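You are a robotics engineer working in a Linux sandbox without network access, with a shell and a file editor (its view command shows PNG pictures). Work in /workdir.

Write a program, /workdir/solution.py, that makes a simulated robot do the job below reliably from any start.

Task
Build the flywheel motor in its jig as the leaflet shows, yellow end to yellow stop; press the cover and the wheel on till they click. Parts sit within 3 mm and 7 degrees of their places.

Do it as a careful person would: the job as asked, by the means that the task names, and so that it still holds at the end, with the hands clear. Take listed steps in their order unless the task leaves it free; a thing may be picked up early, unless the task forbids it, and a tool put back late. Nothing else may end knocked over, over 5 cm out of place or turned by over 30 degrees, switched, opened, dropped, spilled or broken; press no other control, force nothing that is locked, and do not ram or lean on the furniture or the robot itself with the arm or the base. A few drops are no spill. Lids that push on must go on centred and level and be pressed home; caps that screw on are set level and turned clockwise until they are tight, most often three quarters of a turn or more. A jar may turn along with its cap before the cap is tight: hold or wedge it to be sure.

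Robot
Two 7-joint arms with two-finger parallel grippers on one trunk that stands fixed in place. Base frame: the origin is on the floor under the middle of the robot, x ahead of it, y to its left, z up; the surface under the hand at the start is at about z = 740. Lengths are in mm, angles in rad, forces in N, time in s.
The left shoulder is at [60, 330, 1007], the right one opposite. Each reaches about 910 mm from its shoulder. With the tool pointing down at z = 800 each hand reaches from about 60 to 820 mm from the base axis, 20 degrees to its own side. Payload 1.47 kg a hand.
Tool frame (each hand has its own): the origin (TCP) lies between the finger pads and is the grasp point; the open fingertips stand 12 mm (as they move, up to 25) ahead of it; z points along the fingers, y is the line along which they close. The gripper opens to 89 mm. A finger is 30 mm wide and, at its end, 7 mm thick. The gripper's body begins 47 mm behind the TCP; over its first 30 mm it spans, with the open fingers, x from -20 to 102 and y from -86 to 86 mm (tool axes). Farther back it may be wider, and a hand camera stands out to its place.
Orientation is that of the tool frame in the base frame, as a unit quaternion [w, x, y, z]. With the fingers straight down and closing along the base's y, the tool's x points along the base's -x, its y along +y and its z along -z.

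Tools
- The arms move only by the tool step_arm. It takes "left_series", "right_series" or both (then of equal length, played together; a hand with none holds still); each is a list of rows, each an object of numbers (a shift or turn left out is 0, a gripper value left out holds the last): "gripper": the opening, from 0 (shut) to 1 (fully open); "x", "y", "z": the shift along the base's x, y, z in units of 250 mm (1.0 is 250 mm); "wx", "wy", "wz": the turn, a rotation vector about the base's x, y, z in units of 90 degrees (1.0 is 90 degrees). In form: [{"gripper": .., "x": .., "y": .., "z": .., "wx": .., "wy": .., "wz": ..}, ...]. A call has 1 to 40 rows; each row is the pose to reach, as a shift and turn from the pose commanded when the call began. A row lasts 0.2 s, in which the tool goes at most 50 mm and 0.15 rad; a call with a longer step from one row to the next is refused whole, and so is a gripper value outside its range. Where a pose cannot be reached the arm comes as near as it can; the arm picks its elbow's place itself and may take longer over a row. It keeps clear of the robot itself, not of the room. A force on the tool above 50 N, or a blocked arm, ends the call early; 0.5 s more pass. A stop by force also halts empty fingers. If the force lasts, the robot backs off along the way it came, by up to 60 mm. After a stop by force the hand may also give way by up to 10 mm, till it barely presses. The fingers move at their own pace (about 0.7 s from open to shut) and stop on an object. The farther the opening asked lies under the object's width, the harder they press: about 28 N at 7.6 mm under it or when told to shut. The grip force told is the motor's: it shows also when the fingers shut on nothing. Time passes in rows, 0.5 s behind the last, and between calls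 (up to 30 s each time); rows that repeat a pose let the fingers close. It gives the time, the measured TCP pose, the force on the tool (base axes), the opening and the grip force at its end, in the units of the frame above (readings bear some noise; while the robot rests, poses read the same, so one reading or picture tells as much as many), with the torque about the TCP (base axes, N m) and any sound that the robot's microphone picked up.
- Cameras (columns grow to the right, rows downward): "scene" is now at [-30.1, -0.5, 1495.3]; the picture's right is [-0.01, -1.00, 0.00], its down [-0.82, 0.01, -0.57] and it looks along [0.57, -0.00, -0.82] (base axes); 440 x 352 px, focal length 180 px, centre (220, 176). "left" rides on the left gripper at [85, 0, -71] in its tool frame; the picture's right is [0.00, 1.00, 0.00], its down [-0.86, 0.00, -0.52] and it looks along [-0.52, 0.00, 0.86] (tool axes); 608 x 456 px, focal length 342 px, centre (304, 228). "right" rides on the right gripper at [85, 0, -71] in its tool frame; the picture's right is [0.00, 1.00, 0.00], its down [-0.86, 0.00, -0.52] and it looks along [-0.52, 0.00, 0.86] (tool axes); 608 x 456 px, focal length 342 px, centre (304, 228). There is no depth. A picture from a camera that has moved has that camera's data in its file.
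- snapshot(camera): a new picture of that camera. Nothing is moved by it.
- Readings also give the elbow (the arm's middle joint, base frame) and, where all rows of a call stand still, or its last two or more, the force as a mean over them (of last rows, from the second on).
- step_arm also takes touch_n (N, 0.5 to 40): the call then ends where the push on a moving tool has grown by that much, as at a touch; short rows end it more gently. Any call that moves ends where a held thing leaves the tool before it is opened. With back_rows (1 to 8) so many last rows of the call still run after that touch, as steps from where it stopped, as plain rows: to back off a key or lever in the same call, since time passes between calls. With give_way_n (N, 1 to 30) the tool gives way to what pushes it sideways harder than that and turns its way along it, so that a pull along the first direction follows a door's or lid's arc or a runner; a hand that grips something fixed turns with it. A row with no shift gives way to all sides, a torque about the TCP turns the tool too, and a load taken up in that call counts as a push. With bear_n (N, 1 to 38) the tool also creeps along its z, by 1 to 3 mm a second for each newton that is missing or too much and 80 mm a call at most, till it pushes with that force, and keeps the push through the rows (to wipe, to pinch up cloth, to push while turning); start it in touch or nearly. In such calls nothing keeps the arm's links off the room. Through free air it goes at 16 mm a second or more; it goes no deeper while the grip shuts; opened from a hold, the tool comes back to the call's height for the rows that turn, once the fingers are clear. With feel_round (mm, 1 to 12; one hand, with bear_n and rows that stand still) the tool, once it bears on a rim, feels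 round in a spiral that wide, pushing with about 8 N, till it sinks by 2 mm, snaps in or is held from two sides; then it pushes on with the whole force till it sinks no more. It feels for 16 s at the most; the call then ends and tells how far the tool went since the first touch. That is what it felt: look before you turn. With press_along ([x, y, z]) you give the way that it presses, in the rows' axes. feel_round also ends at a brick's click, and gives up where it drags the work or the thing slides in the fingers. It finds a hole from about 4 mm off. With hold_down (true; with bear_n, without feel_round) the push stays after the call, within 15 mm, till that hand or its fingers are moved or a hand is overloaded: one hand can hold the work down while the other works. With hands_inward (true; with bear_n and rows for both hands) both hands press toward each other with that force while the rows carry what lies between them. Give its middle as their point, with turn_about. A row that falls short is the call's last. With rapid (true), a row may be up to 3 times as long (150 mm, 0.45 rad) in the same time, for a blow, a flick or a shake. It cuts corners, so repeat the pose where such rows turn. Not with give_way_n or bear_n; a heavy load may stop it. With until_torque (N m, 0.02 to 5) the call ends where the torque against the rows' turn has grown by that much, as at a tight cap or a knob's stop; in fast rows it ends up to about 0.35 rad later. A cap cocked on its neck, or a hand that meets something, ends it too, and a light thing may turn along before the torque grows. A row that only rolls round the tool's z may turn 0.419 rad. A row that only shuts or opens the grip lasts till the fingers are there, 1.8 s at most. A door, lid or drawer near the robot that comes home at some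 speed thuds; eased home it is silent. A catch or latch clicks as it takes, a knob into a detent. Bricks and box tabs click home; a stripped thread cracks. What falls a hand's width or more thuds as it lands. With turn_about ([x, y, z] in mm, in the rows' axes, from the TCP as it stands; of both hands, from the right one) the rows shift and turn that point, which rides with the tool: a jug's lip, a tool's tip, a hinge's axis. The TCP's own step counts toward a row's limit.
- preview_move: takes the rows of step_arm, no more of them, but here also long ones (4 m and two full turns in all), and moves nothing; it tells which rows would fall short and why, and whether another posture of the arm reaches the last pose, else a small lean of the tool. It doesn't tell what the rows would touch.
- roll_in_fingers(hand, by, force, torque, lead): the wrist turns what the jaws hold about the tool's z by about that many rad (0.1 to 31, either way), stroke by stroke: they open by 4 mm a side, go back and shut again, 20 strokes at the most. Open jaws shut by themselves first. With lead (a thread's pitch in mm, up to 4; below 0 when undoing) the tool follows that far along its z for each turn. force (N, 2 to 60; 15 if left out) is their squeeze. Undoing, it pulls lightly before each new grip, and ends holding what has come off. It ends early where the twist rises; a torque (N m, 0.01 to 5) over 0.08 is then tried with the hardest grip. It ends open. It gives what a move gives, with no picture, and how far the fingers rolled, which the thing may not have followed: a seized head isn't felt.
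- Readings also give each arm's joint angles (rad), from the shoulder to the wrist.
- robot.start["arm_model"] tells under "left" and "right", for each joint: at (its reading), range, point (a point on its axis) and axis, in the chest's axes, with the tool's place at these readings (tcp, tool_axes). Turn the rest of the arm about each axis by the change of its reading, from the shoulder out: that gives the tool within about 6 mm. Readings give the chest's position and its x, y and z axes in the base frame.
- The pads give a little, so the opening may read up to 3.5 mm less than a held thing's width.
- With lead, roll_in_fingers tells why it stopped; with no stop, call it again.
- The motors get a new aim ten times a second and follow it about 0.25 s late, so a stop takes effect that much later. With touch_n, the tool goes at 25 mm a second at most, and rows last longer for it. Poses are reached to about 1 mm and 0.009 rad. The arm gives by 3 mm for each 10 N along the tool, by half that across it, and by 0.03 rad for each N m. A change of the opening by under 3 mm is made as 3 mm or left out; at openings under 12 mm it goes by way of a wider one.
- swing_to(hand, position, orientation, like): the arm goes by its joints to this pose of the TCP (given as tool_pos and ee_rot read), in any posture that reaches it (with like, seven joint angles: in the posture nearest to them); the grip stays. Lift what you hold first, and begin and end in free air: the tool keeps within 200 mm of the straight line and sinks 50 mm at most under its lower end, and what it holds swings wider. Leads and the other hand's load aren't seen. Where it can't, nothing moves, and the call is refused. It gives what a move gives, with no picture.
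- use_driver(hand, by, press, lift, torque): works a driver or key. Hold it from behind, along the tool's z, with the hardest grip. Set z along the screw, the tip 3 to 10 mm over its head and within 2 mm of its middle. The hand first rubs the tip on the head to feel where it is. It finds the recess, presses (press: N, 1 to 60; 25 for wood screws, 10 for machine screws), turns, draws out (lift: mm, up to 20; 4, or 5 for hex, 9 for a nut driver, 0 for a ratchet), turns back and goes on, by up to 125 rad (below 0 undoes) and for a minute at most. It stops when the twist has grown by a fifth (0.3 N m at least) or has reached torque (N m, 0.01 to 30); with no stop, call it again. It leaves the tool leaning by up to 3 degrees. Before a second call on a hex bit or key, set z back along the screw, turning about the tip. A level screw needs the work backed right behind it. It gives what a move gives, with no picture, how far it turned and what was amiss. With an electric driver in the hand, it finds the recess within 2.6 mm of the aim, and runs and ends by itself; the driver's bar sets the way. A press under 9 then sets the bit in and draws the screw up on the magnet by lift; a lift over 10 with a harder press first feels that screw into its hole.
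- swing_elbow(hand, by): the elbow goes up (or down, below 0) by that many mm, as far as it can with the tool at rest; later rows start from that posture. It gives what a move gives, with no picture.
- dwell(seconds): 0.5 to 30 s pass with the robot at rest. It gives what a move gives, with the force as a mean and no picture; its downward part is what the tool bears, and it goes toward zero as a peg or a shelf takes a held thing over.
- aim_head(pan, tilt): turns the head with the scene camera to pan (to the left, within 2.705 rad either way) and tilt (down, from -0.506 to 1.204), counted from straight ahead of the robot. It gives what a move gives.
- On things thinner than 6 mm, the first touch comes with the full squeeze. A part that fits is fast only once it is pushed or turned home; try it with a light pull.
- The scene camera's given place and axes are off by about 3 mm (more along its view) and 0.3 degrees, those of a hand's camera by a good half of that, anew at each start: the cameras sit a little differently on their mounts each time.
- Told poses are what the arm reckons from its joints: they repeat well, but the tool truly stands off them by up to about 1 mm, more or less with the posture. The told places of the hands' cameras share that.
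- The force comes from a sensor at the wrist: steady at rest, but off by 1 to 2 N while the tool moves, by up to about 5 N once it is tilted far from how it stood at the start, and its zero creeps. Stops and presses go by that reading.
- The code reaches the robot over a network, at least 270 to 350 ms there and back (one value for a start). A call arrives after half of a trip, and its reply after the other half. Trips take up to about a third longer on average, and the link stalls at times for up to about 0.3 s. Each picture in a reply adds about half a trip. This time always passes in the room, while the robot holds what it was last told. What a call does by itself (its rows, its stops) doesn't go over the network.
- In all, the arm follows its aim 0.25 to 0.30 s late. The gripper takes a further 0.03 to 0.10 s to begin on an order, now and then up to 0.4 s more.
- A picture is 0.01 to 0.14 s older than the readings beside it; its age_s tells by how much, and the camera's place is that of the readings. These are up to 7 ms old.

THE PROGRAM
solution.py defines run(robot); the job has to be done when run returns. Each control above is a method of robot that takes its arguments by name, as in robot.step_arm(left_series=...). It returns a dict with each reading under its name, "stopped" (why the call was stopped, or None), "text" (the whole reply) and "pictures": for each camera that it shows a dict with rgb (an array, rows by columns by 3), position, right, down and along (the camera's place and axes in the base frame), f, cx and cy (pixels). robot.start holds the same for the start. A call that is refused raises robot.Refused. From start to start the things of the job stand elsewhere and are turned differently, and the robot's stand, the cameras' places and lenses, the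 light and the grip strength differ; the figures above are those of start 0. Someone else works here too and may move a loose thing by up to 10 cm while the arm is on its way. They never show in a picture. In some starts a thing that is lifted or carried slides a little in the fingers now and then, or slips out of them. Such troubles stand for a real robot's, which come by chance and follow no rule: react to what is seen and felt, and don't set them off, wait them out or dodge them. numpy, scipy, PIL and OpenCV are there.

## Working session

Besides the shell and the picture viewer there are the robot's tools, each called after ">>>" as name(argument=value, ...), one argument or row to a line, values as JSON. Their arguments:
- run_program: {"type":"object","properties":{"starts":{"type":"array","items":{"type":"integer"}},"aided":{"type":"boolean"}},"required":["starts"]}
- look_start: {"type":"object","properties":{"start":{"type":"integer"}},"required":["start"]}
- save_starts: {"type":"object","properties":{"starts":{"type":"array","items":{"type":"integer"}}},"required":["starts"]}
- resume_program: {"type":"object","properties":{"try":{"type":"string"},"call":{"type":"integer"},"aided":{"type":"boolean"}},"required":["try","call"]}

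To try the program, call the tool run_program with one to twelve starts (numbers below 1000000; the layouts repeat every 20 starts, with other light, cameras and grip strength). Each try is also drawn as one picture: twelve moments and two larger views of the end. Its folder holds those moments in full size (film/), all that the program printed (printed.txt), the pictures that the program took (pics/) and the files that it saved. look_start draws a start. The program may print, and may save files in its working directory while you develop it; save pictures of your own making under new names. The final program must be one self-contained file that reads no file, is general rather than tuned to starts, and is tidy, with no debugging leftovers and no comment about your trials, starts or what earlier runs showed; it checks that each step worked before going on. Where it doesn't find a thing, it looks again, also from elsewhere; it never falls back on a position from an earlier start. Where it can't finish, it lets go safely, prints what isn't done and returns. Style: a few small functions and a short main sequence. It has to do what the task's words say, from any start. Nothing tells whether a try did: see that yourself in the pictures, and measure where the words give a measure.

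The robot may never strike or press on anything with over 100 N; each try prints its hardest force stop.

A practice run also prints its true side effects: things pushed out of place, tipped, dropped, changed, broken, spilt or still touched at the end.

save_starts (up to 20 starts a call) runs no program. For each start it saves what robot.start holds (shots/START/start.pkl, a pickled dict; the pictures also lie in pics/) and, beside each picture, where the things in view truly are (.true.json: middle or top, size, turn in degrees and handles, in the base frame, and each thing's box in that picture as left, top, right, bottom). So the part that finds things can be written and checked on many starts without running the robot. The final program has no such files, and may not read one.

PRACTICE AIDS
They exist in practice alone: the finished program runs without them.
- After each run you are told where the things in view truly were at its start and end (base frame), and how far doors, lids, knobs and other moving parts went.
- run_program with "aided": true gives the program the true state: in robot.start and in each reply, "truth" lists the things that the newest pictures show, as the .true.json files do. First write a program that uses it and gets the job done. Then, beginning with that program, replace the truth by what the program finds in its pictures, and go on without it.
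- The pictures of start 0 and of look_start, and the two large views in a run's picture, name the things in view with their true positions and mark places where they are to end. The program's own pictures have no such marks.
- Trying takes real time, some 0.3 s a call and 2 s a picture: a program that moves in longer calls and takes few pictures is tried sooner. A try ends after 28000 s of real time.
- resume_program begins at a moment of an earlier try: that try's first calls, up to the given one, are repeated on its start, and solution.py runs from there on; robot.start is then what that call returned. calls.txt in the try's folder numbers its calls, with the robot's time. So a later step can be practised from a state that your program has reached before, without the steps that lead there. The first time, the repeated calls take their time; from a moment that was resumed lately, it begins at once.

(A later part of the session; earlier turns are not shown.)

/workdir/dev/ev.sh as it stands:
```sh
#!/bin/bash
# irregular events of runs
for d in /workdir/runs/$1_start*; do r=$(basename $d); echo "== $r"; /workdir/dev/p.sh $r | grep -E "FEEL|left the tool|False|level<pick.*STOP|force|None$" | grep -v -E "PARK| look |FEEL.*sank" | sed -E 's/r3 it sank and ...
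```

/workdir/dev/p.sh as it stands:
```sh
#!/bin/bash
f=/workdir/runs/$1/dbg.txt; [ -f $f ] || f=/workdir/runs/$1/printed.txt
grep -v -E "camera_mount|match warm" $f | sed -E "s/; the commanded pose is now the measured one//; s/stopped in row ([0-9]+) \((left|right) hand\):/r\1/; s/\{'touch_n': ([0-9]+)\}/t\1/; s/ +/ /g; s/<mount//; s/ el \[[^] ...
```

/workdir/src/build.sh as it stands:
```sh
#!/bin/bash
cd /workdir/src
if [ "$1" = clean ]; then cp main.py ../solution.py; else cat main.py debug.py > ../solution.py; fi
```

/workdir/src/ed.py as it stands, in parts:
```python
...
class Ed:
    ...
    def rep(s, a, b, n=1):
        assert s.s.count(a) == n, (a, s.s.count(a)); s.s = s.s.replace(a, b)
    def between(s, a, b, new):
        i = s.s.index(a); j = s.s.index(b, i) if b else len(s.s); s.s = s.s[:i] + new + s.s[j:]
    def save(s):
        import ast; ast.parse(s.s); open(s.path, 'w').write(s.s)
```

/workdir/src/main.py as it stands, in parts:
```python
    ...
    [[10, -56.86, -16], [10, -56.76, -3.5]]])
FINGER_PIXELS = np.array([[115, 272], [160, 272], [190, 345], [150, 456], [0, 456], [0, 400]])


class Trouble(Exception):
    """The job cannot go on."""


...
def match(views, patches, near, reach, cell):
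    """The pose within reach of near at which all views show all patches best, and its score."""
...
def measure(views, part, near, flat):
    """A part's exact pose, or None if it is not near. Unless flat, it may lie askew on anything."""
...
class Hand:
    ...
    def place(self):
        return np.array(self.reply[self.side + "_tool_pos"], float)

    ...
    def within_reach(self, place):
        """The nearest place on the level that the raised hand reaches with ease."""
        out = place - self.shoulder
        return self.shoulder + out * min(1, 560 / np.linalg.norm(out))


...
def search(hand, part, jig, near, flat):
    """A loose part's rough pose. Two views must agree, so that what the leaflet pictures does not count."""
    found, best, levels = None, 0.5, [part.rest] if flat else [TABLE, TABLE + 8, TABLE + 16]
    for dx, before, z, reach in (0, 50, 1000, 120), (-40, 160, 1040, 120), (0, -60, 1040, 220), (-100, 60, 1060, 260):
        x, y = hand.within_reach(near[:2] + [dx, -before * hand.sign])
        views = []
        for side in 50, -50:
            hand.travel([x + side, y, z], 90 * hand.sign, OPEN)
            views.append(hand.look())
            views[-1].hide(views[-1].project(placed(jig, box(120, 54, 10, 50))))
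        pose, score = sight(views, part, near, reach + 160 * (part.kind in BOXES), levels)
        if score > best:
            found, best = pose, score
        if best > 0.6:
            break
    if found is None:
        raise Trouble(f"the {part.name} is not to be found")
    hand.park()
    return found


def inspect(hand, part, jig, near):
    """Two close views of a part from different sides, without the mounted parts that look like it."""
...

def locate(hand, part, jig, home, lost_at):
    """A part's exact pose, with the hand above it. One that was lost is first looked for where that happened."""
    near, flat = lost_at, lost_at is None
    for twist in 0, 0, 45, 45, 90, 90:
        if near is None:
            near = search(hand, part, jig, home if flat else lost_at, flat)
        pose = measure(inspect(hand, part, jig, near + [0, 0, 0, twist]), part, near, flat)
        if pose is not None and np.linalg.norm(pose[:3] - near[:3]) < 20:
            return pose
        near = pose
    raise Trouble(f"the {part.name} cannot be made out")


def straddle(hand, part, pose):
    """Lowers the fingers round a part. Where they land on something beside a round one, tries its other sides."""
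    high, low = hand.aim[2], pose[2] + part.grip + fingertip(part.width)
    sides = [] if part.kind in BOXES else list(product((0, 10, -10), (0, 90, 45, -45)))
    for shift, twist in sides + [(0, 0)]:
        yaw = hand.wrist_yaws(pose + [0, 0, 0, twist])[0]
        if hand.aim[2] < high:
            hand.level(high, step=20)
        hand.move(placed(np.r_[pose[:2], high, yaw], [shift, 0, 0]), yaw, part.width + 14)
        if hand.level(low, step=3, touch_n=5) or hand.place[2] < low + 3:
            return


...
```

```bash
cd /workdir; dev/p.sh 030_start209 | grep -E "wheel" | cut -c1-220; dev/p.sh 030_start211 | grep -E "case" | head -30 | cut -c1-200;
```

```text
 95 r flywheel:travel<survey to [549.8 -78.3 850. ] yaw -90.0 err [-0.2 -0.2 -0.3] F [-0.1, -0.1, 0.0] op 88.7/0 ['stops so far: 1']
 look 6 flywheel:survey TRUE [ 524 -254 751] foot 744 yaw -106 tilt 0
 98 r flywheel:travel<search<locat to [ 533.6 -240.8 1000. ] yaw -90.0 err [ 0.3 -0.3 -0.4] F [0.0, -0.3, 0.1] op 88.7/0 ['stops so far: 1']
 look 7 flywheel:search<locate TRUE [ 524 -254 751] foot 744 yaw -106 tilt 0
 100 r flywheel:travel<search<locat to [ 433.6 -240.8 1000. ] yaw -90.0 err [ 0. 0.3 -0.1] F [0.2, -0.1, 0.1] op 88.7/0 ['stops so far: 1']
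 look 8 flywheel:search<locate TRUE [ 524 -254 751] foot 744 yaw -106 tilt 0
 102 r flywheel:level<park<search to [ 433.6 -240.7 1000. ] yaw -89.9 err [0.2 0.2 0. ] F [0.3, -0.1, 0.1] op 88.7/0 ['stops so far: 1']
 105 r flywheel:park<search<locate to [ 420 -300 1180] yaw -45.0 err [0. 0.2 0. ] F [0.1, 0.0, 0.1] op 88.7/0 ['stops so far: 1']
 search flywheel [ 524.06 -254.04 744. -90. ]
 109 r flywheel:travel<inspect<loca to [ 524.1 -254. 850. ] yaw -40.0 err [-0.2 -0.7 0.7] F [0.0, -0.2, 0.1] op 88.7/0 ['stops so far: 1']
 110 r flywheel:travel<inspect<loca to [ 524.1 -254. 814. ] yaw -40.0 err [-0.3 -0.8 0.4] F [0.1, -0.2, 0.1] op 88.7/0 ['stops so far: 1']
 look 9 flywheel:inspect<locate TRUE [ 524 -254 751] foot 744 yaw -106 tilt 0
 114 r flywheel:inspect<locate<moun to [ 524. -254.3 814.2] yaw -90.0 err [-0.1 0. -0.1] F [0.2, -0.1, -0.1] op 88.7/0 ['stops so far: 1']
 look 10 flywheel:inspect<locate TRUE [ 524 -254 751] foot 744 yaw -106 tilt 0
 measure flywheel [ 524.51 -253.66 744.48 -90. ]
 116 r flywheel:straddle<pick to [ 524.5 -253.7 814.2] yaw -90.0 err [ 0.1 0.3 -0.1] F [0.0, -0.1, 0.2] op 24.8/0 ['stops so far: 1']
 120 r flywheel:level<straddle<pick to [ 524.5 -253.7 776.2] yaw -90.0 err [-0.1 -0. -0.1] F [0.1, 0.1, 0.1] op 24.8/0 t5 ['stops so far: 1']
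 122 r flywheel:grip<pick to [ 524.5 -253.7 776.2] yaw -90.0 err [-0. 0.1 0. ] F [0.2, 0.1, 0.0] op 10.5/28 ['stops so far: 1']
 look 11 flywheel:pick TRUE [ 524 -254 752] foot 744 yaw -107 tilt 0
 pick flywheel [ 0.26 -0. -31.62 0. ]
 124 r flywheel:level<carry<insert to [ 524.5 -253.7 811.6] yaw -90.0 err [ 0.2 0.7 -0. ] F [0.3, -0.3, -0.3] op 10.5/28 ['stops so far: 1']
 126 r flywheel:carry<insert to [ 468.8 -185.2 811.6] yaw -90.3 err [-0.5 0.1 -0.1] F [0.2, -0.1, -0.6] op 10.5/28 ['stops so far: 1']
 129 r flywheel:carry<insert to [469.5 -55.2 811.6] yaw -90.3 err [-0.7 0.4 -0. ] F [-0.2, -0.3, -0.4] op 10.5/28 ['stops so far: 1']
 130 r flywheel:level<carry<insert to [469.5 -55.2 820.6] yaw -90.3 err [ 0.2 -0.2 -0.1] F [0.0, -0.1, -0.6] op 10.5/28 ['stops so far: 1']
 134 r flywheel:carry<insert to [550. -55.6 820.6] yaw -90.3 err [-0.2 0.4 -0.4] F [0.2, -0.1, -0.3] op 10.5/28 ['stops so far: 1']
 140 r flywheel:level<lower<insert to [550. -55.6 780.2] yaw -90.3 err [0.3 0.1 5.7] F [-0.1, 0.0, 0.4] op 10.5/28 t4 STOP r26 touch ['stops so far: 1']
 insert flywheel True
 142 r flywheel:grip<release to [550. -55.6 785.9] yaw -90.3 err [0.3 0.1 0. ] F [0.2, 0.0, 0.1] op 21.7/0 ['stops so far: 1']
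 447 r wheel:travel<survey to [549.8 -78.3 850. ] yaw -90.0 err [ 0.2 0.5 -0.9] F [0.0, -0.2, 0.2] op 88.7/0 ['stops so far: 1']
 look 41 wheel:survey TRUE [ 427 -346 751] foot 744 yaw -106 tilt 0
 450 r wheel:travel<search<locate to [ 533.6 -240.8 1000. ] yaw -90.0 err [-0.2 -0.3 -0.1] F [0.0, -0.2, 0.2] op 88.7/0 ['stops so far: 1']
 look 42 wheel:search<locate TRUE [ 427 -346 751] foot 744 yaw -106 tilt 0
 452 r wheel:travel<search<locate to [ 433.6 -240.8 1000. ] yaw -90.0 err [-0.1 0.5 -0.4] F [0.2, -0.1, 0.2] op 88.7/0 ['stops so far: 1']
 look 43 wheel:search<locate TRUE [ 427 -346 751] foot 744 yaw -106 tilt 0
 455 r wheel:level<park<search to [ 433.5 -240.6 999.8] yaw -90.0 err [ 0.3 0.3 -0.1] F [0.2, -0.1, 0.4] op 88.7/0 ['stops so far: 1']
 457 r wheel:park<search<locate to [ 420 -300 1180] yaw -45.0 err [ 0.2 0.2 -0.1] F [0.1, 0.0, 0.3] op 88.7/0 ['stops so far: 1']
 search wheel [ 426.56 -345.54 744. -90. ]
 461 r wheel:travel<inspect<locate to [ 426.6 -345.5 850. ] yaw -40.0 err [-0.5 -0.3 0.6] F [0.1, -0.2, 0.4] op 88.7/0 ['stops so far: 1']
 463 r wheel:travel<inspect<locate to [ 426.6 -345.5 814. ] yaw -40.0 err [ 0. -0.2 0.4] F [0.1, -0.2, 0.2] op 88.7/0 ['stops so far: 1']
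 look 44 wheel:inspect<locate TRUE [ 427 -346 751] foot 744 yaw -106 tilt 0
 466 r wheel:inspect<locate to [ 426.6 -345.6 814.2] yaw -90.0 err [-0.1 -0.4 0.1] F [0.0, -0.2, 0.4] op 88.7/0 ['stops so far: 1']
 look 45 wheel:inspect<locate TRUE [ 427 -346 751] foot 744 yaw -106 tilt 0
 measure wheel [ 427.14 -346.35 743.7 -90. ]
 468 r wheel:straddle<pick to [ 427.1 -346.4 814.2] yaw -90.0 err [-0.5 0.4 0.2] F [0.1, -0.1, 0.2] op 60.1/0 ['stops so far: 1']
 473 r wheel:level<straddle<pick to [ 427.1 -346.4 769.2] yaw -90.0 err [ 0.2 -0.2 -0.1] F [-0.2, 0.0, 0.2] op 60.1/0 t5 ['stops so far: 1']
 475 r wheel:grip<pick to [ 427.1 -346.4 769.2] yaw -90.0 err [ 0.2 -0.2 -0.1] F [0.1, -0.2, 0.4] op 0.0/22 ['stops so far: 1']
 pick wheel None
 477 r wheel:level<travel<inspect to [ 427.1 -346.4 850. ] yaw -90.0 err [-0.3 0.3 0. ] F [0.0, -0.1, 0.4] op 0.0/22 ['stops so far: 1']
 479 r wheel:travel<inspect<locate to [ 427.3 -346.6 850. ] yaw -40.0 err [ 0. 0. -0.2] F [0.0, 0.0, 0.2] op 88.7/0 ['stops so far: 1']
 look 46 wheel:inspect<locate TRUE [ 490 -365 751] foot 744 yaw -93 tilt 0
 482 r wheel:inspect<locate to [ 427.3 -346.6 849.9] yaw -90.0 err [-0.5 0. 0.2] F [0.4, -0.2, 0.2] op 88.7/0 ['stops so far: 1']
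 look 47 wheel:inspect<locate TRUE [ 490 -365 751] foot 744 yaw -93 tilt 0
 measure wheel [ 490.21 -364.38 743. -90. ]
 486 r wheel:travel<inspect<locate to [ 490.2 -364.4 850. ] yaw -40.0 err [-0.1 -0.7 -0.1] F [0.0, 0.0, 0.4] op 88.7/0 ['stops so far: 1']
 488 r wheel:travel<inspect<locate to [ 490.2 -364.4 813. ] yaw -40.0 err [-0.6 0.5 -0.1] F [-0.2, 0.0, 0.3] op 88.7/0 ['stops so far: 1']
 look 48 wheel:inspect<locate TRUE [ 490 -365 751] foot 744 yaw -93 tilt 0
 491 r wheel:inspect<locate to [ 490. -364.2 813. ] yaw -90.0 err [ 0.2 -0.6 0.3] F [0.0, -0.2, 0.3] op 88.7/0 ['stops so far: 1']
 look 49 wheel:inspect<locate TRUE [ 490 -365 751] foot 744 yaw -93 tilt 0
 measure wheel [ 490.55 -364.71 743.3 -90. ]
 494 r wheel:straddle<pick to [ 490.5 -364.7 813. ] yaw -90.0 err [-0.3 0. 0.3] F [-0.2, -0.1, 0.2] op 59.5/0 ['stops so far: 1']
 498 r wheel:level<straddle<pick to [ 490.5 -364.7 768.8] yaw -90.0 err [ 0.3 -0.2 -0.1] F [0.0, -0.2, 0.4] op 59.5/0 t5 ['stops so far: 1']
 500 r wheel:grip<pick to [ 490.5 -364.7 768.8] yaw -90.0 err [ 0.3 -0.3 0. ] F [0.0, -0.3, 0.2] op 46.8/28 ['stops so far: 1']
 look 50 wheel:pick TRUE [ 491 -365 752] foot 744 yaw -93 tilt 0
 pick wheel [ -0.26 0.72 -25.4 0. ]
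 503 r wheel:level<carry<lay_down to [ 490.5 -364.7 833.4] yaw -90.0 err [-0.2 -0.2 0.3] F [0.0, 0.1, 0.0] op 46.8/28 ['stops so far: 1']
 505 r wheel:carry<lay_down to [ 426.4 -346.6 833.4] yaw -90.0 err [ 0.2 -0.3 0.5] F [0.1, -0.1, 0.2] op 46.8/28 ['stops so far: 1']
 512 r wheel:level<lower<lay_down to [ 426.4 -346.6 754.1] yaw -90.0 err [-0. -0.1 14.5] F [0.2, -0.2, 0.7] op 46.8/28 t4 STOP r33 touch ['stops so far: 1']
 lay_down wheel True
 514 r wheel:grip<release to [ 426.4 -346.6 768.6] yaw -90.0 err [-0. -0.1 0. ] F [0.1, 0.0, 0.5] op 57.7/0 ['stops so far: 1']
 516 r wheel:level<travel<search to [ 426.4 -346.6 850. ] yaw -90.0 err [ 0.5 -0.2 -0.1] F [0.1, -0.3, 0.1] op 57.7/0 ['stops so far: 1']
 519 r wheel:travel<search<locate to [ 533.6 -240.8 1000. ] yaw -90.0 err [ 0.4 -0.2 0.2] F [0.1, 0.1, 0.3] op 88.7/0 ['stops so far: 1']
 look 51 wheel:search<locate TRUE [ 426 -346 751] foot 744 yaw -93 tilt 0
 521 r wheel:travel<search<locate to [ 433.6 -240.8 1000. ] yaw -90.0 err [ 0.2 -0.4 0.5] F [0.3, 0.0, 0.2] op 88.7/0 ['stops so far: 1']
 look 52 wheel:search<locate TRUE [ 426 -346 751] foot 744 yaw -93 tilt 0
 523 r wheel:level<park<search to [ 433.7 -241. 1000.2] yaw -89.9 err [ 0.2 -0.2 0.2] F [0.4, 0.0, 0.2] op 88.7/0 ['stops so far: 1']
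 526 r wheel:park<search<locate to [ 420 -300 1180] yaw -45.0 err [-0.2 -0.1 -0.1] F [0.2, 0.1, 0.3] op 88.7/0 ['stops so far: 1']
 search wheel [ 425.81 -346.29 744. -90. ]
 530 r wheel:travel<inspect<locate to [ 425.8 -346.3 850. ] yaw -40.0 err [-0.3 0.1 -0.8] F [0.4, 0.0, 0.5] op 88.7/0 ['stops so far: 1']
 532 r wheel:travel<inspect<locate to [ 425.8 -346.3 814. ] yaw -40.0 err [0.5 0.1 0. ] F [0.1, -0.1, 0.4] op 88.7/0 ['stops so far: 1']
 look 53 wheel:inspect<locate TRUE [ 426 -346 751] foot 744 yaw -93 tilt 0
 535 r wheel:inspect<locate to [ 426. -346.3 814. ] yaw -90.0 err [ 0.4 0.4 -0.7] F [0.1, -0.3, 0.2] op 88.7/0 ['stops so far: 1']
 look 54 wheel:inspect<locate TRUE [ 426 -346 751] foot 744 yaw -93 tilt 0
 measure wheel [ 426.24 -346.3 743.74 -90. ]
 538 r wheel:straddle<pick to [ 426.2 -346.3 814. ] yaw -90.0 err [ 0.1 0.3 -0.7] F [0.0, -0.3, 0.2] op 59.5/0 ['stops so far: 1']
 542 r wheel:level<straddle<pick to [ 426.2 -346.3 769.2] yaw -90.0 err [-0. 0.4 -0.7] F [0.2, -0.3, 0.4] op 59.5/0 t5 ['stops so far: 1']
 544 r wheel:grip<pick to [ 426.2 -346.3 769.2] yaw -90.0 err [-0.1 0.5 -0.6] F [0.2, -0.2, 0.2] op 46.8/28 ['stops so far: 1']
 look 55 wheel:pick TRUE [ 426 -346 751] foot 744 yaw -93 tilt 0
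 pick wheel [ -0.22 0.81 -24.76 0. ]
 546 r wheel:level<carry<insert to [ 426.2 -346.3 792.8] yaw -90.0 err [-0. 0.4 0. ] F [0.2, -0.1, 0.0] op 46.8/28 ['stops so far: 1']
 548 r wheel:carry<insert to [ 450.6 -253.3 792.8] yaw -90.2 err [-0.2 0.7 -0.6] F [0.1, -0.1, -0.1] op 46.8/28 ['stops so far: 1']
 550 r wheel:carry<insert to [ 451. -123.3 792.8] yaw -90.2 err [ 0.2 1. -0.6] F [0.1, -0.2, 0.1] op 46.8/28 ['stops so far: 1']
 553 r wheel:level<carry<insert to [ 451. -123.3 832.8] yaw -90.2 err [-0.2 0.5 -0.7] F [0.3, -0.1, 0.2] op 46.8/28 ['stops so far: 1']
 556 r wheel:carry<insert to [ 549. -123.6 832.8] yaw -90.2 err [ 0.1 0.4 -0.7] F [0.1, -0.2, 0.1] op 46.8/27 ['stops so far: 1']
 561 r wheel:level<lower<insert to [ 549. -123.6 808. ] yaw -90.2 err [ 0.9 -0.1 4.6] F [0.0, -0.5, 0.8] op 46.8/28 t4 STOP r17 touch ['stops so far: 1']
 insert wheel True
 562 r wheel:grip<release to [ 549. -123.6 812.6] yaw -90.2 err [ 1. -0.1 0. ] F [0.1, -0.1, 0.0] op 57.7/0 ['stops so far: 1']
 565 r wheel:level<press to [ 549. -123.6 867.8] yaw -90.2 err [-0.1 0.3 0. ] F [0.0, 0.0, 0.2] op 57.7/0 ['stops so far: 1']
 567 r wheel:press to [ 549.8 -123.4 867.8] yaw -90.2 err [ 0.2 0.1 -0.2] F [0.1, 0.2, 0.0] op 0.0/21 ['stops so far: 1']
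 571 r wheel:level<press to [ 549.8 -123.4 799.8] yaw -90.2 err [ 0.4 0.7 27.4] F [0.0, -0.4, 1.0] op 0.0/22 t5 STOP r16 touch ['stops so far: 1']
 575 r wheel:level<press to [ 549.8 -123.4 799.8] yaw -90.2 err [ 3. 0.4 26.2] F [-0.3, -0.1, 2.0] op 0.0/21 t22 STOP r16 touch ['heard: snap', 'stops so far: 1']
 577 r wheel:level<press to [ 549.8 -123.4 867.8] yaw -90.2 err [ 3.2 0.5 -0.3] F [0.0, -0.2, 0.2] op 0.0/21 ['stops so far: 1']
 press wheel True
 21 l case:travel<survey to [549.7 -2. 850. ] yaw 90.0 err [-0.3 0.3 0.1] F [-0.1, 0.1, 0.1] op 88.9/0 
 look 1 case:survey TRUE [452 329 755] foot 740 yaw 6 tilt 0
 24 l case:travel<search<locate to [ 579.7 160. 1000. ] yaw 90.0 err [-0.2 -0.2 0.4] F [0.0, 0.0, 0.0] op 88.9/0 
 look 2 case:search<locate TRUE [452 329 755] foot 740 yaw 6 tilt 0
 26 l case:travel<search<locate to [ 479.7 160. 1000. ] yaw 90.0 err [-0. 0.1 -0.1] F [-0.1, -0.1, 0.0] op 88.9/0 
 look 3 case:search<locate TRUE [452 329 755] foot 740 yaw 6 tilt 0
 29 l case:level<park<search to [ 479.7 160. 1000. ] yaw 90.1 err [ 0.1 0.1 -0.2] F [-0.2, -0.1, 0.2] op 88.9/0 
 32 l case:park<search<locate to [ 420 300 1180] yaw 45.0 err [ 0.1 -0.5 0.5] F [-0.2, 0.1, 0.2] op 88.9/0 
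 search case [456.58 325.8 740. 10. ]
 37 l case:travel<inspect<locate to [456.6 325.8 850. ] yaw 140.0 err [-0.1 1. -0.5] F [-0.1, 0.0, 0.3] op 88.9/0 
 38 l case:travel<inspect<locate to [456.6 325.8 810. ] yaw 140.0 err [-0.7 0.6 -0.9] F [-0.1, 0.0, 0.0] op 88.9/0 
 look 4 case:inspect<locate TRUE [421 249 755] foot 740 yaw 2 tilt 0
 42 l case:inspect<locate to [456.3 326. 809.6] yaw 190.0 err [-0.2 0.2 -0.3] F [-0.1, 0.2, 0.1] op 88.9/0 
 look 5 case:inspect<locate TRUE [421 249 755] foot 740 yaw 2 tilt 0
 measure case None
 44 l case:level<travel<search to [456.3 326. 850. ] yaw 190.0 err [0.2 0.4 0.2] F [-0.2, 0.1, 0.0] op 88.9/0 
 48 l case:travel<search<locate to [ 579.7 160. 1000. ] yaw 90.0 err [-0.2 -0.2 0.3] F [-0.3, 0.3, 0.0] op 88.9/0 
 look 6 case:search<locate TRUE [421 249 755] foot 740 yaw 2 tilt 0
 51 l case:travel<search<locate to [ 479.7 160. 1000. ] yaw 90.0 err [ 0.3 -0.1 -0.4] F [-0.3, 0.2, 0.1] op 88.9/0 
 look 7 case:search<locate TRUE [421 249 755] foot 740 yaw 2 tilt 0
 53 l case:level<park<search to [479.8 159.9 999.8] yaw 89.9 err [ 0.3 -0.1 -0.2] F [-0.2, 0.2, -0.1] op 88.9/0 
 56 l case:park<search<locate to [ 420 300 1180] yaw 45.0 err [-0.1 0.8 0.1] F [-0.3, 0.3, 0.2] op 88.9/0 
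 search case [422.74 249.29 740. 0. ]
 61 l case:travel<inspect<locate to [422.7 249.3 850. ] yaw 130.0 err [-0.5 -0.2 0. ] F [-0.3, 0.2, 0.1] op 88.9/0 
 62 l case:travel<inspect<locate to [422.7 249.3 810. ] yaw 130.0 err [-0.1 0.1 -0.4] F [-0.2, 0.1, 0.1] op 88.9/0 
 look 8 case:inspect<locate TRUE [421 249 755] foot 740 yaw 2 tilt 0
 66 l case:inspect<locate to [422.7 249.3 809.8] yaw 180.0 err [ 0.2 -0.2 -0.2] F [-0.3, 0.1, 0.0] op 88.9/0 
 look 9 case:inspect<locate TRUE [421 249 755] foot 740 yaw 2 tilt 0
 fit_boxes case [421.26 249.69 740. 1.59] 0.77
 right_way_round case [421.26 249.69 740. 1.59]
```

```bash
cd /workdir; cat > dev/mv.py <<'E'
import glob,re,numpy as np
for f in sorted(glob.glob('runs/*/dbg.txt')):
    last={}; between=[]
    for l in open(f):
        m=re.match(r'\s+look (\d+) ([a-z ]+):(\S+) TRUE \[\s*(-?\d+)\s+(-?\d+)\s+(-?\d+)\] foot \d+ yaw (-?\d+)',l)
        if m:
            name=m[2]; p=np.array([int(m[i]) for i in (4,5,6)])
            if name in last and 'gear' not in name.replace('drive gear','') and np.linalg.norm(p-last[name][0])>12 and not any('carry' in b for b in between):
                print(f[5:-8],name,last[name][1],'->',m[3],last[name][0],p,round(np.linalg.norm(p-last[name][0])),int(m[7])-last[name][2],[b for b in between if 'pick' in b][-1:])
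            last[name]=(p,m[3],int(m[7])); between=[]
        else: between.append(l.strip()[:40])
E
python3 dev/mv.py | cut -c1-200
```

```text
023_start10 collar search<mount -> inspect<mount [ 525 -254  750] [ 600 -229  750] 79 6 []
024_start1 case inspect<mount<mount -> inspect<mount<mount [624 -39 761] [649 -37 755] 26 4 ['pick case None']
024_start1 flywheel inspect<mount<mount -> pick<put_on<mount [570  -5 765] [568   7 768] 13 19 ['321 r flywheel:grip<pick<put_on    to [5']
025_start127 case inspect<locate<mount -> inspect<locate<mount [582  36 761] [595  31 755] 15 2 ['pick case None']
026_start133 collar search<locate<mount -> inspect<locate<mount [ 514 -197  750] [ 589 -261  750] 99 -1 []
026_start135 wheel search<locate<mount -> inspect<locate<mount [ 453 -372  751] [ 499 -348  751] 52 -1 []
026_start141 collar search<locate<mount -> inspect<locate<mount [ 511 -298  750] [ 564 -302  750] 53 0 []
027_start154 drive gear inspect<locate<mount -> inspect<locate<mount [ 685 -100  749] [ 697 -103  749] 12 33 ['pick drive gear None']
027_start154 drive gear inspect<locate<mount -> inspect<locate<mount [ 697 -103  749] [ 720 -126  749] 33 80 ['pick drive gear None']
027_start154 drive gear inspect<locate<mount -> inspect<locate<mount [ 720 -126  749] [ 707 -116  749] 16 -37 ['pick drive gear None']
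028_start160 collar search<locate<mount -> inspect<locate<mount [ 462 -268  750] [ 450 -212  750] 57 0 []
029_start183 case search<locate<mount -> inspect<locate<mount [561 293 755] [610 249 755] 66 0 []
029_start184 drive gear inspect<locate<mount -> inspect<locate<mount [ 526 -179  761] [ 514 -188  753] 17 -17 ['pick drive gear None']
029_start185 wheel search<locate<mount -> inspect<locate<mount [ 519 -173  751] [ 580 -176  751] 61 -1 []
030_start200 case search<locate<mount -> inspect<locate<mount [421  -2 755] [400 -90 755] 90 -2 []
030_start202 case search<locate<mount -> inspect<locate<mount [579 129 755] [551  71 755] 64 2 []
030_start206 collar search<locate<mount -> inspect<locate<mount [ 483 -240  750] [ 542 -258  750] 62 -12 []
030_start209 wheel inspect<locate<mount -> inspect<locate<mount [ 427 -346  751] [ 490 -365  751] 66 13 ['pick wheel None']
030_start211 case search<locate<mount -> inspect<locate<mount [452 329 755] [421 249 755] 86 -4 []
```

```bash
cd /workdir/src; cp main.py main_v4.py; python3 - <<'E'
from ed import Ed
e=Ed()
e.rep('''    for dx, before, z, reach in (0, 50, 1000, 120), (-40, 160, 1040, 120), (0, -60, 1040, 220), (-100, 60, 1060, 260):
''','''    for dx, before, z, reach in VIEWPOINTS:
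''')
e.rep('''FINGER_PIXELS = np.array([[115, 272], [160, 272], [190, 345], [150, 456], [0, 456], [0, 400]])
''','''FINGER_PIXELS = np.array([[115, 272], [160, 272], [190, 345], [150, 456], [0, 456], [0, 400]])
# From where a part is looked for in turn: how far ahead of and before its expected place, how
# high, and how far round that place.
VIEWPOINTS = [(0, 50, 1000, 120), (-40, 160, 1040, 120), (0, -60, 1040, 220), (-100, 60, 1060, 260),
              (-80, 300, 1060, 260)]
''')
e.rep('''        """The nearest place on the level that the raised hand reaches with ease."""
        out = place - self.shoulder
''','''        """The nearest place on the level that the raised hand reaches with ease, clear of the parked one."""
        out = np.clip(place - self.shoulder, [0, -410], [np.inf, 410])
''')
e.between('def locate(','def straddle(','''def locate(hand, part, jig, home, lost_at):
    """A part's exact pose, with the hand above it. It is looked for where it was last seen or held."""
    near, flat = lost_at, lost_at is None
    last_seen = home if flat else lost_at
    for twist in 0, 0, 45, 45, 90, 90:
        if near is None:
            near = last_seen = search(hand, part, jig, last_seen, flat)
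        pose = measure(inspect(hand, part, jig, near + [0, 0, 0, twist]), part, near, flat)
        if pose is not None and np.linalg.norm(pose[:3] - near[:3]) < 20:
            return pose
        near = pose
    raise Trouble(f"the {part.name} cannot be made out")


''')
e.save()
E
cat ed.py; diff main_v4.py main.py; ./build.sh
```

```text
import sys
class Ed:
    def __init__(s, path='/workdir/src/main.py'): s.path = path; s.s = open(path).read()
    def rep(s, a, b, n=1):
        assert s.s.count(a) == n, (a, s.s.count(a)); s.s = s.s.replace(a, b)
    def between(s, a, b, new):
        i = s.s.index(a); j = s.s.index(b, i) if b else len(s.s); s.s = s.s[:i] + new + s.s[j:]
    def save(s):
        import ast; ast.parse(s.s); open(s.path, 'w').write(s.s)
111a112,115
> # From where a part is looked for in turn: how far ahead of and before its expected place, how
> # high, and how far round that place.
> VIEWPOINTS = [(0, 50, 1000, 120), (-40, 160, 1040, 120), (0, -60, 1040, 220), (-100, 60, 1060, 260),
>               (-80, 300, 1060, 260)]
435,436c439,440
<         """The nearest place on the level that the raised hand reaches with ease."""
<         out = place - self.shoulder
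---
>         """The nearest place on the level that the raised hand reaches with ease, clear of the parked one."""
>         out = np.clip(place - self.shoulder, [0, -410], [np.inf, 410])
476c480
<     for dx, before, z, reach in (0, 50, 1000, 120), (-40, 160, 1040, 120), (0, -60, 1040, 220), (-100, 60, 1060, 260):
---
>     for dx, before, z, reach in VIEWPOINTS:
508c512
<     """A part's exact pose, with the hand above it. One that was lost is first looked for where that happened."""
---
>     """A part's exact pose, with the hand above it. It is looked for where it was last seen or held."""
509a514
>     last_seen = home if flat else lost_at
512c517
<             near = search(hand, part, jig, home if flat else lost_at, flat)
---
>             near = last_seen = search(hand, part, jig, last_seen, flat)
```

>>> run_program(
  starts=[200,212,213,214,215,216,217,218,219,220,230,240],
  aided=true,
)

```text
start 200: the program ran to its end; ended at 539 s after 243 calls; force stops 0; side effects: none; picture: runs/031_start200/film.png
truly, at the start (base frame, mm): motor case middle [421.0, -2.0, 755.0], turned -55.0 degrees; flywheel middle [491.0, -183.0, 751.0], turned -59.0 degrees; double gear middle [525.0, -233.0, 750.0], turned -19.0 degrees; double gear middle [435.0, -220.0, 750.0], turned 21.0 degrees; drive gear middle [553.0, -286.0, 757.0], turned 61.0 degrees; collar middle [462.0, -268.0, 750.0], turned -59.0 degrees; motor cover middle [534.0, 201.0, 756.0], turned 123.0 degrees; road wheel middle [494.0, -317.0, 751.0], turned -59.0 degrees; gear tray middle [495.0, -251.0, 748.0], turned -59.0 degrees
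truly, at the end (base frame, mm): motor case middle [550.0, 10.0, 765.0], turned -90.0 degrees; drive gear middle [551.0, -24.0, 784.0], turned 58.0 degrees; motor cover middle [550.0, 10.0, 769.0], turned -90.0 degrees; road wheel middle [551.0, -24.0, 794.0], turned -58.0 degrees; gear tray middle [495.0, -251.0, 748.0], turned -59.0 degrees

start 212: the program ran to its end; ended at 503 s after 240 calls; force stops 0; side effects: none; picture: runs/031_start212/film.png
truly, at the start (base frame, mm): motor case middle [707.0, 221.0, 755.0], turned 67.0 degrees; flywheel middle [651.0, -160.0, 751.0], turned -79.0 degrees; double gear middle [664.0, -219.0, 750.0], turned -39.0 degrees; double gear middle [584.0, -175.0, 750.0], turned 1.0 degrees; drive gear middle [673.0, -278.0, 757.0], turned 41.0 degrees; collar middle [594.0, -230.0, 750.0], turned -79.0 degrees; motor cover middle [486.0, 181.0, 756.0], turned 173.0 degrees; road wheel middle [606.0, -287.0, 751.0], turned -79.0 degrees; gear tray middle [630.0, -226.0, 748.0], turned -79.0 degrees
truly, at the end (base frame, mm): motor case middle [601.0, 10.0, 765.0], turned -90.0 degrees; double gear middle [599.0, -1.0, 772.0], turned -38.0 degrees; double gear middle [604.0, 21.0, 767.0], turned 2.0 degrees; drive gear middle [601.0, -24.0, 784.0], turned 41.0 degrees; motor cover middle [601.0, 10.0, 769.0], turned -90.0 degrees; road wheel middle [601.0, -24.0, 794.0], turned -79.0 degrees

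start 213: the program ran to its end; ended at 526 s after 254 calls; force stops 0; side effects: none; picture: runs/031_start213/film.png
truly, at the start (base frame, mm): motor case middle [411.0, 84.0, 755.0], turned -129.0 degrees; flywheel middle [596.0, -161.0, 751.0], turned -106.0 degrees; double gear middle [582.0, -219.0, 750.0], turned -66.0 degrees; double gear middle [530.0, -144.0, 750.0], turned -26.0 degrees; drive gear middle [563.0, -276.0, 757.0], turned 14.0 degrees; collar middle [514.0, -197.0, 750.0], turned -106.0 degrees; motor cover middle [589.0, 315.0, 756.0], turned 57.0 degrees; road wheel middle [499.0, -254.0, 751.0], turned -106.0 degrees; gear tray middle [548.0, -210.0, 748.0], turned -106.0 degrees
truly, at the end (base frame, mm): motor case middle [550.0, 60.0, 765.0], turned -90.0 degrees; motor cover middle [550.0, 60.0, 769.0], turned -90.0 degrees; road wheel middle [550.0, 26.0, 794.0], turned -106.0 degrees

start 214: the program ran to its end; ended at 511 s after 243 calls; force stops 0; side effects: none; picture: runs/031_start214/film.png
truly, at the start (base frame, mm): motor case middle [673.0, 247.0, 755.0], turned 9.0 degrees; flywheel middle [675.0, -178.0, 751.0], turned -98.0 degrees; double gear middle [668.0, -237.0, 750.0], turned -58.0 degrees; double gear middle [607.0, -170.0, 750.0], turned -18.0 degrees; drive gear middle [657.0, -296.0, 757.0], turned 22.0 degrees; collar middle [598.0, -225.0, 750.0], turned -98.0 degrees; motor cover middle [479.0, 223.0, 756.0], turned -129.0 degrees; road wheel middle [591.0, -283.0, 751.0], turned -98.0 degrees; blue cub middle [569.0, -650.0, 762.0], turned -90.0 degrees; yellow cub middle [569.0, -700.0, 762.0], turned -76.0 degrees; cub tray middle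 [570.0, -700.0, 748.0], turned -90.0 degrees; header card middle [723.0, -690.0, 801.0], turned -90.0 degrees
truly, at the end (base frame, mm): motor case middle [600.0, 10.0, 765.0], turned -90.0 degrees; double gear middle [604.0, 20.0, 767.0], turned -56.0 degrees; double gear middle [599.0, -2.0, 772.0], turned -18.0 degrees; drive gear middle [600.0, -25.0, 784.0], turned 24.0 degrees; motor cover middle [600.0, 10.0, 769.0], turned -90.0 degrees; road wheel middle [600.0, -25.0, 794.0], turned -98.0 degrees

start 215: the program ran to its end; ended at 510 s after 239 calls; force stops 0; side effects: none; picture: runs/031_start215/film.png
truly, at the start (base frame, mm): motor case middle [527.0, 246.0, 755.0], turned -109.0 degrees; flywheel middle [541.0, -271.0, 751.0], turned -101.0 degrees; double gear middle [532.0, -330.0, 750.0], turned -61.0 degrees; double gear middle [474.0, -260.0, 750.0], turned -21.0 degrees; drive gear middle [518.0, -389.0, 757.0], turned 19.0 degrees; collar middle [463.0, -314.0, 750.0], turned -101.0 degrees; motor cover middle [499.0, 76.0, 756.0], turned 50.0 degrees; road wheel middle [453.0, -372.0, 751.0], turned -101.0 degrees; gear tray middle [497.0, -324.0, 748.0], turned -101.0 degrees; leaflet middle [804.0, -39.0, 873.0], turned -92.0 degrees
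truly, at the end (base frame, mm): motor case middle [550.0, -90.0, 765.0], turned -90.0 degrees; flywheel middle [551.0, -56.0, 761.0], turned -101.0 degrees; double gear middle [549.0, -101.0, 772.0], turned -62.0 degrees; double gear middle [554.0, -79.0, 767.0], turned -22.0 degrees; collar middle [551.0, -56.0, 775.0], turned -101.0 degrees; motor cover middle [550.0, -90.0, 769.0], turned -90.0 degrees; road wheel middle [551.0, -124.0, 794.0], turned -101.0 degrees; gear tray middle [497.0, -324.0, 748.0], turned -101.0 degrees

start 216: the program ran to its end; ended at 662 s after 307 calls; force stops 0; side effects: none; picture: runs/031_start216/film.png
truly, at the start (base frame, mm): motor case middle [608.0, 138.0, 755.0], turned 104.0 degrees; flywheel middle [569.0, -271.0, 751.0], turned -97.0 degrees; double gear middle [563.0, -331.0, 750.0], turned -57.0 degrees; double gear middle [501.0, -264.0, 750.0], turned -17.0 degrees; drive gear middle [553.0, -390.0, 757.0], turned 23.0 degrees; collar middle [493.0, -318.0, 750.0], turned -97.0 degrees; motor cover middle [457.0, 219.0, 756.0], turned 75.0 degrees; road wheel middle [487.0, -377.0, 751.0], turned -97.0 degrees; gear tray middle [529.0, -326.0, 748.0], turned -97.0 degrees
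truly, at the end (base frame, mm): motor case middle [550.0, -40.0, 765.0], turned -90.0 degrees; double gear middle [553.0, -29.0, 767.0], turned -58.0 degrees; double gear middle [549.0, -51.0, 772.0], turned -18.0 degrees; motor cover middle [550.0, -40.0, 769.0], turned -90.0 degrees; road wheel middle [550.0, -74.0, 794.0], turned -101.0 degrees; gear tray middle [529.0, -326.0, 748.0], turned -97.0 degrees

start 217: the program ran to its end; ended at 846 s after 391 calls; force stops 0; side effects: none; picture: runs/031_start217/film.png
truly, at the start (base frame, mm): motor case middle [665.0, 140.0, 755.0], turned -81.0 degrees; flywheel middle [596.0, -268.0, 751.0], turned -78.0 degrees; double gear middle [611.0, -326.0, 750.0], turned -38.0 degrees; double gear middle [530.0, -284.0, 750.0], turned 2.0 degrees; drive gear middle [621.0, -385.0, 757.0], turned 42.0 degrees; collar middle [541.0, -338.0, 750.0], turned -78.0 degrees; motor cover middle [437.0, 65.0, 756.0], turned 119.0 degrees; road wheel middle [555.0, -395.0, 751.0], turned -78.0 degrees; gear tray middle [577.0, -333.0, 748.0], turned -78.0 degrees
truly, at the end (base frame, mm): motor case middle [550.0, -40.0, 765.0], turned -90.0 degrees; double gear middle [553.0, -30.0, 767.0], turned -37.0 degrees; double gear middle [549.0, -52.0, 772.0], turned 36.0 degrees; drive gear middle [551.0, -75.0, 784.0], turned 44.0 degrees; motor cover middle [550.0, -40.0, 769.0], turned -90.0 degrees; road wheel middle [551.0, -75.0, 794.0], turned -78.0 degrees

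start 218: the program ran to its end; ended at 590 s after 285 calls; force stops 0; side effects: none; picture: runs/031_start218/film.png
truly, at the start (base frame, mm): motor case middle [466.0, 101.0, 755.0], turned -44.0 degrees; flywheel middle [641.0, -203.0, 751.0], turned -90.0 degrees; double gear middle [644.0, -263.0, 750.0], turned -50.0 degrees; double gear middle [573.0, -206.0, 750.0], turned -10.0 degrees; drive gear middle [641.0, -323.0, 757.0], turned 30.0 degrees; collar middle [573.0, -261.0, 750.0], turned -90.0 degrees; motor cover middle [582.0, 254.0, 756.0], turned -54.0 degrees; road wheel middle [574.0, -320.0, 751.0], turned -90.0 degrees; gear tray middle [609.0, -264.0, 748.0], turned -90.0 degrees; leaflet middle [822.0, -90.0, 873.0], turned -90.0 degrees
truly, at the end (base frame, mm): motor case middle [600.0, 10.0, 765.0], turned -90.0 degrees; double gear middle [599.0, -2.0, 772.0], turned -50.0 degrees; double gear middle [603.0, 21.0, 767.0], turned -10.0 degrees; drive gear middle [600.0, -25.0, 784.0], turned 33.0 degrees; motor cover middle [600.0, 10.0, 769.0], turned -90.0 degrees; road wheel middle [600.0, -25.0, 794.0], turned -90.0 degrees

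start 219: the program ran to its end; ended at 582 s after 275 calls; force stops 0; side effects: none; picture: runs/031_start219/film.png
truly, at the start (base frame, mm): motor case middle [533.0, 174.0, 755.0], turned 13.0 degrees; flywheel middle [578.0, -222.0, 751.0], turned -106.0 degrees; double gear middle [564.0, -280.0, 750.0], turned -66.0 degrees; double gear middle [512.0, -206.0, 750.0], turned -26.0 degrees; drive gear middle [545.0, -337.0, 757.0], turned 14.0 degrees; collar middle [496.0, -258.0, 750.0], turned -106.0 degrees; motor cover middle [422.0, 53.0, 756.0], turned 70.0 degrees; road wheel middle [481.0, -315.0, 751.0], turned -106.0 degrees; gear tray middle [530.0, -271.0, 748.0], turned -106.0 degrees
truly, at the end (base frame, mm): motor case middle [550.0, -40.0, 765.0], turned -90.0 degrees; flywheel middle [550.0, -6.0, 761.0], turned -107.0 degrees; double gear middle [553.0, -29.0, 767.0], turned -67.0 degrees; double gear middle [549.0, -51.0, 772.0], turned -25.0 degrees; motor cover middle [550.0, -40.0, 769.0], turned -90.0 degrees; road wheel middle [551.0, -74.0, 794.0], turned -106.0 degrees

start 220: the program ran to its end; ended at 599 s after 288 calls; force stops 0; side effects: none; picture: runs/031_start220/film.png
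truly, at the start (base frame, mm): motor case middle [421.0, -2.0, 755.0], turned -55.0 degrees; flywheel middle [492.0, -183.0, 751.0], turned -59.0 degrees; double gear middle [525.0, -233.0, 750.0], turned -19.0 degrees; double gear middle [435.0, -220.0, 750.0], turned 21.0 degrees; drive gear middle [553.0, -286.0, 757.0], turned 61.0 degrees; collar middle [462.0, -267.0, 750.0], turned -59.0 degrees; motor cover middle [534.0, 202.0, 756.0], turned 123.0 degrees; road wheel middle [494.0, -317.0, 751.0], turned -59.0 degrees; gear tray middle [495.0, -251.0, 748.0], turned -59.0 degrees; header card middle [673.0, -690.0, 801.0], turned -90.0 degrees; leaflet middle [854.0, -25.0, 873.0], turned -108.0 degrees
truly, at the end (base frame, mm): motor case middle [550.0, 11.0, 765.0], turned -90.0 degrees; drive gear middle [551.0, -24.0, 784.0], turned 61.0 degrees; motor cover middle [550.0, 11.0, 769.0], turned -90.0 degrees; road wheel middle [551.0, -24.0, 794.0], turned -59.0 degrees; gear tray middle [495.0, -251.0, 748.0], turned -59.0 degrees

start 230: the program ran to its end; ended at 549 s after 248 calls; force stops 0; side effects: none; picture: runs/031_start230/film.png
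truly, at the start (base frame, mm): motor case middle [563.0, 329.0, 755.0], turned 109.0 degrees; flywheel middle [607.0, -217.0, 751.0], turned -105.0 degrees; double gear middle [593.0, -275.0, 750.0], turned -65.0 degrees; double gear middle [541.0, -201.0, 750.0], turned -25.0 degrees; drive gear middle [574.0, -332.0, 757.0], turned 15.0 degrees; collar middle [525.0, -254.0, 750.0], turned -105.0 degrees; motor cover middle [429.0, 1.0, 756.0], turned 64.0 degrees; road wheel middle [511.0, -311.0, 751.0], turned -105.0 degrees; gear tray middle [559.0, -266.0, 748.0], turned -105.0 degrees; blue cub middle [519.0, -650.0, 762.0], turned -90.0 degrees; leaflet middle [827.0, 118.0, 873.0], turned -89.0 degrees; header card middle [673.0, -690.0, 801.0], turned -90.0 degrees
truly, at the end (base frame, mm): motor case middle [550.0, 10.0, 765.0], turned -90.0 degrees; flywheel middle [550.0, 44.0, 761.0], turned -107.0 degrees; double gear middle [549.0, -1.0, 772.0], turned -25.0 degrees; drive gear middle [550.0, -24.0, 784.0], turned 15.0 degrees; collar middle [550.0, 44.0, 775.0], turned -107.0 degrees; motor cover middle [550.0, 10.0, 769.0], turned -90.0 degrees; road wheel middle [550.0, -24.0, 794.0], turned -106.0 degrees

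start 240: the program ran to its end; ended at 505 s after 243 calls; force stops 0; side effects: none; picture: runs/031_start240/film.png
truly, at the start (base frame, mm): motor case middle [421.0, -2.0, 755.0], turned -55.0 degrees; flywheel middle [491.0, -183.0, 751.0], turned -59.0 degrees; double gear middle [525.0, -233.0, 750.0], turned -19.0 degrees; double gear middle [435.0, -220.0, 750.0], turned 21.0 degrees; drive gear middle [553.0, -286.0, 757.0], turned 61.0 degrees; collar middle [462.0, -268.0, 750.0], turned -59.0 degrees; motor cover middle [534.0, 201.0, 756.0], turned 123.0 degrees; road wheel middle [494.0, -317.0, 751.0], turned -59.0 degrees; gear tray middle [495.0, -251.0, 748.0], turned -59.0 degrees; leaflet middle [854.0, -26.0, 873.0], turned -108.0 degrees
truly, at the end (base frame, mm): motor case middle [550.0, 10.0, 765.0], turned -90.0 degrees; drive gear middle [551.0, -24.0, 784.0], turned 60.0 degrees; motor cover middle [550.0, 10.0, 769.0], turned -90.0 degrees; road wheel middle [551.0, -24.0, 794.0], turned -59.0 degrees; gear tray middle [495.0, -251.0, 748.0], turned -59.0 degrees
```

```bash
cd /workdir; dev/ev.sh 031; for s in 200; do dev/p.sh 031_start$s | grep -E "case" | sed -n 1,40p | cut -c1-170; done
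```

```text
== 031_start200
 87 FEEL at [549.1 9.3 773.6] [-2.5, -0.6, 6.8] 54.0 [: [-0.5, 0.6, -0.4]']
 261 FEEL at [548.2 -1.3 795. ] [0.8, 0.0, 3.5] 10.1 [: [-0.9, -0.1, 0.0]']
== 031_start212
== 031_start213
== 031_start214
== 031_start215
== 031_start216
 50 l case:level<carry<insert to [608.3 138.3 803.8] yaw 103.9 err [ 0.4 -0.5 0.4] op 12.7/3 STOP r6 the held thing left the tool 
 insert case False
 lay_down case False
 121 l case:level<carry<insert to [608.8 138.2 804.5] yaw 104.0 err [0.3 0.3 0.8] op 22.8/2 STOP r7 the held thing left the tool 
 insert case False
 lay_down case False
== 031_start217
 53 l case:carry<insert to [448.3 89.4 803.9] yaw 90.8 err [17.7 4.6 1. ] op 0.0/22 STOP r9 the held thing left the tool 
 insert case False
 lay_down case False
 132 l case:carry<insert to [448.1 -40.2 803.5] yaw 89.7 err [0. 0.5 0.5] op 4.0/26 STOP r7 the held thing left the tool 
 insert case False
 360 r second gear:carry<insert<mou to [467.7 -50.9 810.5] yaw -90.2 err [-0.3 1. -0.5] op 0.0/22 STOP r8 the held thing left the tool 
 insert second gear False
 lay_down second gear False
 706 r wheel:carry<insert to [451. -73.6 793.6] yaw -89.8 err [-0.9 0.4 0.1] op 6.8/3 STOP r8 the held thing left the tool 
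 insert wheel False
 lay_down wheel False
 814 FEEL at [549.6 -76.6 815.6] [1.2, 3.3, 4.2] 46.0 [: [-0.2, -2.5, -0.1]']
== 031_start218
 60 l case:carry<insert to [498. 10. 803.6] yaw 90.0 err [ 0.2 -0.1 0.1] op 20.5/3 STOP r6 the held thing left the tool 
 insert case False
 lay_down case False
== 031_start219
 50 l case:level<carry<insert to [532.9 173.6 803.7] yaw 12.5 err [-0.6 0.3 -0.4] op 33.9/3 STOP r6 the held thing left the tool 
 insert case False
 lay_down case False
== 031_start220
 measure case None
 402 l cover:carry<insert to [451.7 139.9 805.6] yaw 224.5 err [25. 19.5 0. ] op 3.6/3 STOP r14 the held thing left the tool 
 insert cover False
 lay_down cover False
== 031_start230
 88 FEEL at [549.8 9.6 777.4] [3.5, -4.1, 6.0] 54.0 [: [-0.5, -0.6, -0.7]']
== 031_start240
 20 l case:travel<survey to [548.8 -3. 850. ] yaw 89.9 err [ 0.4 -0.1 0.7] F [0.0, -0.2, -0.4] op 88.9/0 
 look 1 case:survey TRUE [421 -2 755] foot 740 yaw -55 tilt 0
 23 l case:travel<search<locate to [ 578.9 159. 1000. ] yaw 90.0 err [-0.2 -0.1 0.3] F [-0.6, -0.2, -0.3] op 88.9/0 
 look 2 case:search<locate TRUE [421 -2 755] foot 740 yaw -55 tilt 0
 26 l case:travel<search<locate to [ 478.9 159. 1000. ] yaw 90.0 err [-0.4 0. 0.5] F [0.0, -0.1, 0.1] op 88.9/0 
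 look 3 case:search<locate TRUE [421 -2 755] foot 740 yaw -55 tilt 0
 28 l case:travel<search<locate to [ 538.9 49. 1040. ] yaw 90.0 err [ 0.1 -0.3 0. ] F [0.0, 0.0, -0.1] op 88.9/0 
 look 4 case:search<locate TRUE [421 -2 755] foot 740 yaw -55 tilt 0
 31 l case:travel<search<locate to [ 438.9 49. 1040. ] yaw 90.0 err [ 0. -0.1 -0.2] F [-0.4, 0.0, -0.4] op 88.9/0 
 look 5 case:search<locate TRUE [421 -2 755] foot 740 yaw -55 tilt 0
 33 l case:level<park<search to [ 438.9 48.9 1039.9] yaw 90.0 err [ 0.2 -0. -0.2] F [-0.4, 0.0, -0.2] op 88.9/0 
 36 l case:park<search<locate to [ 420 300 1180] yaw 45.0 err [-0.6 0.4 0. ] F [-0.3, 0.2, -0.1] op 88.9/0 
 search case [418.25 3.11 740. 125. ]
 40 l case:travel<inspect<locate to [418.3 3.1 850. ] yaw 75.0 err [ 0.3 -0.2 0.3] F [-0.3, 0.3, 0.0] op 88.9/0 
 42 l case:travel<inspect<locate to [418.3 3.1 810. ] yaw 75.0 err [ 0.1 -0.3 0.5] F [-0.4, -0.1, 0.0] op 88.9/0 
 look 6 case:inspect<locate TRUE [421 -2 755] foot 740 yaw -55 tilt 0
 45 l case:inspect<locate to [418.3 3. 810.2] yaw 125.0 err [ 0.3 -0.1 0.3] F [-0.2, -0.1, 0.0] op 88.9/0 
 look 7 case:inspect<locate TRUE [421 -2 755] foot 740 yaw -55 tilt 0
 fit_boxes case [420.29 -2.62 740. 125.2 ] 0.55
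 right_way_round case [420.29 -2.62 740. 305.2 ]
 fit_boxes case [420.31 -2.62 740. 305.19] 0.63
 measure case [420.31 -2.62 740. 305.19]
 48 l case:straddle<pick to [420.3 -2.6 810.2] yaw 125.2 err [ 0.3 -0.1 0.7] F [-0.3, 0.1, 0.0] op 68.0/0 
 52 l case:level<straddle<pick to [420.3 -2.6 763.8] yaw 125.2 err [ 0.5 -0.3 0.3] F [-0.1, -0.2, 0.1] op 68.0/0 t5 
 54 l case:grip<pick to [420.3 -2.6 763.8] yaw 125.2 err [ 0.6 -0.3 0.4] F [-0.3, 0.1, -0.1] op 54.0/28 
 pick case [ 0.51 0. -24.1 180. ]
 56 l case:level<carry<insert to [420.3 -2.6 804.1] yaw 125.2 err [ 0.6 -0.3 0.9] F [-0.2, 0.0, -0.4] op 54.0/28 
 59 l case:carry<insert to [447. -3.5 804.1] yaw 89.9 err [ 0.1 -0. -0.2] F [-0.4, 0.0, -0.2] op 54.0/28 
 60 l case:carry<insert to [447. 8.8 804.1] yaw 89.9 err [ 0.3 -0.1 0.3] F [-0.2, 0.1, -0.3] op 54.0/28 
 64 l case:carry<insert to [549. 8.7 804.1] yaw 89.9 err [0.4 0.3 0.1] F [-0.2, 0.1, -0.6] op 54.0/28 
 69 l case:level<lower<insert to [549. 8.7 769.1] yaw 89.9 err [0.6 0. 8. ] F [-0.6, 0.3, 0.4] op 54.0/28 t4 STOP r21 touch 
 insert case True
 89 l case:grip<release to [549.1 9.3 773.6] yaw 90.5 err [-0.1 1.2 -4.2] F [-0.5, -0.3, 0.2] op 65.2/0 
```

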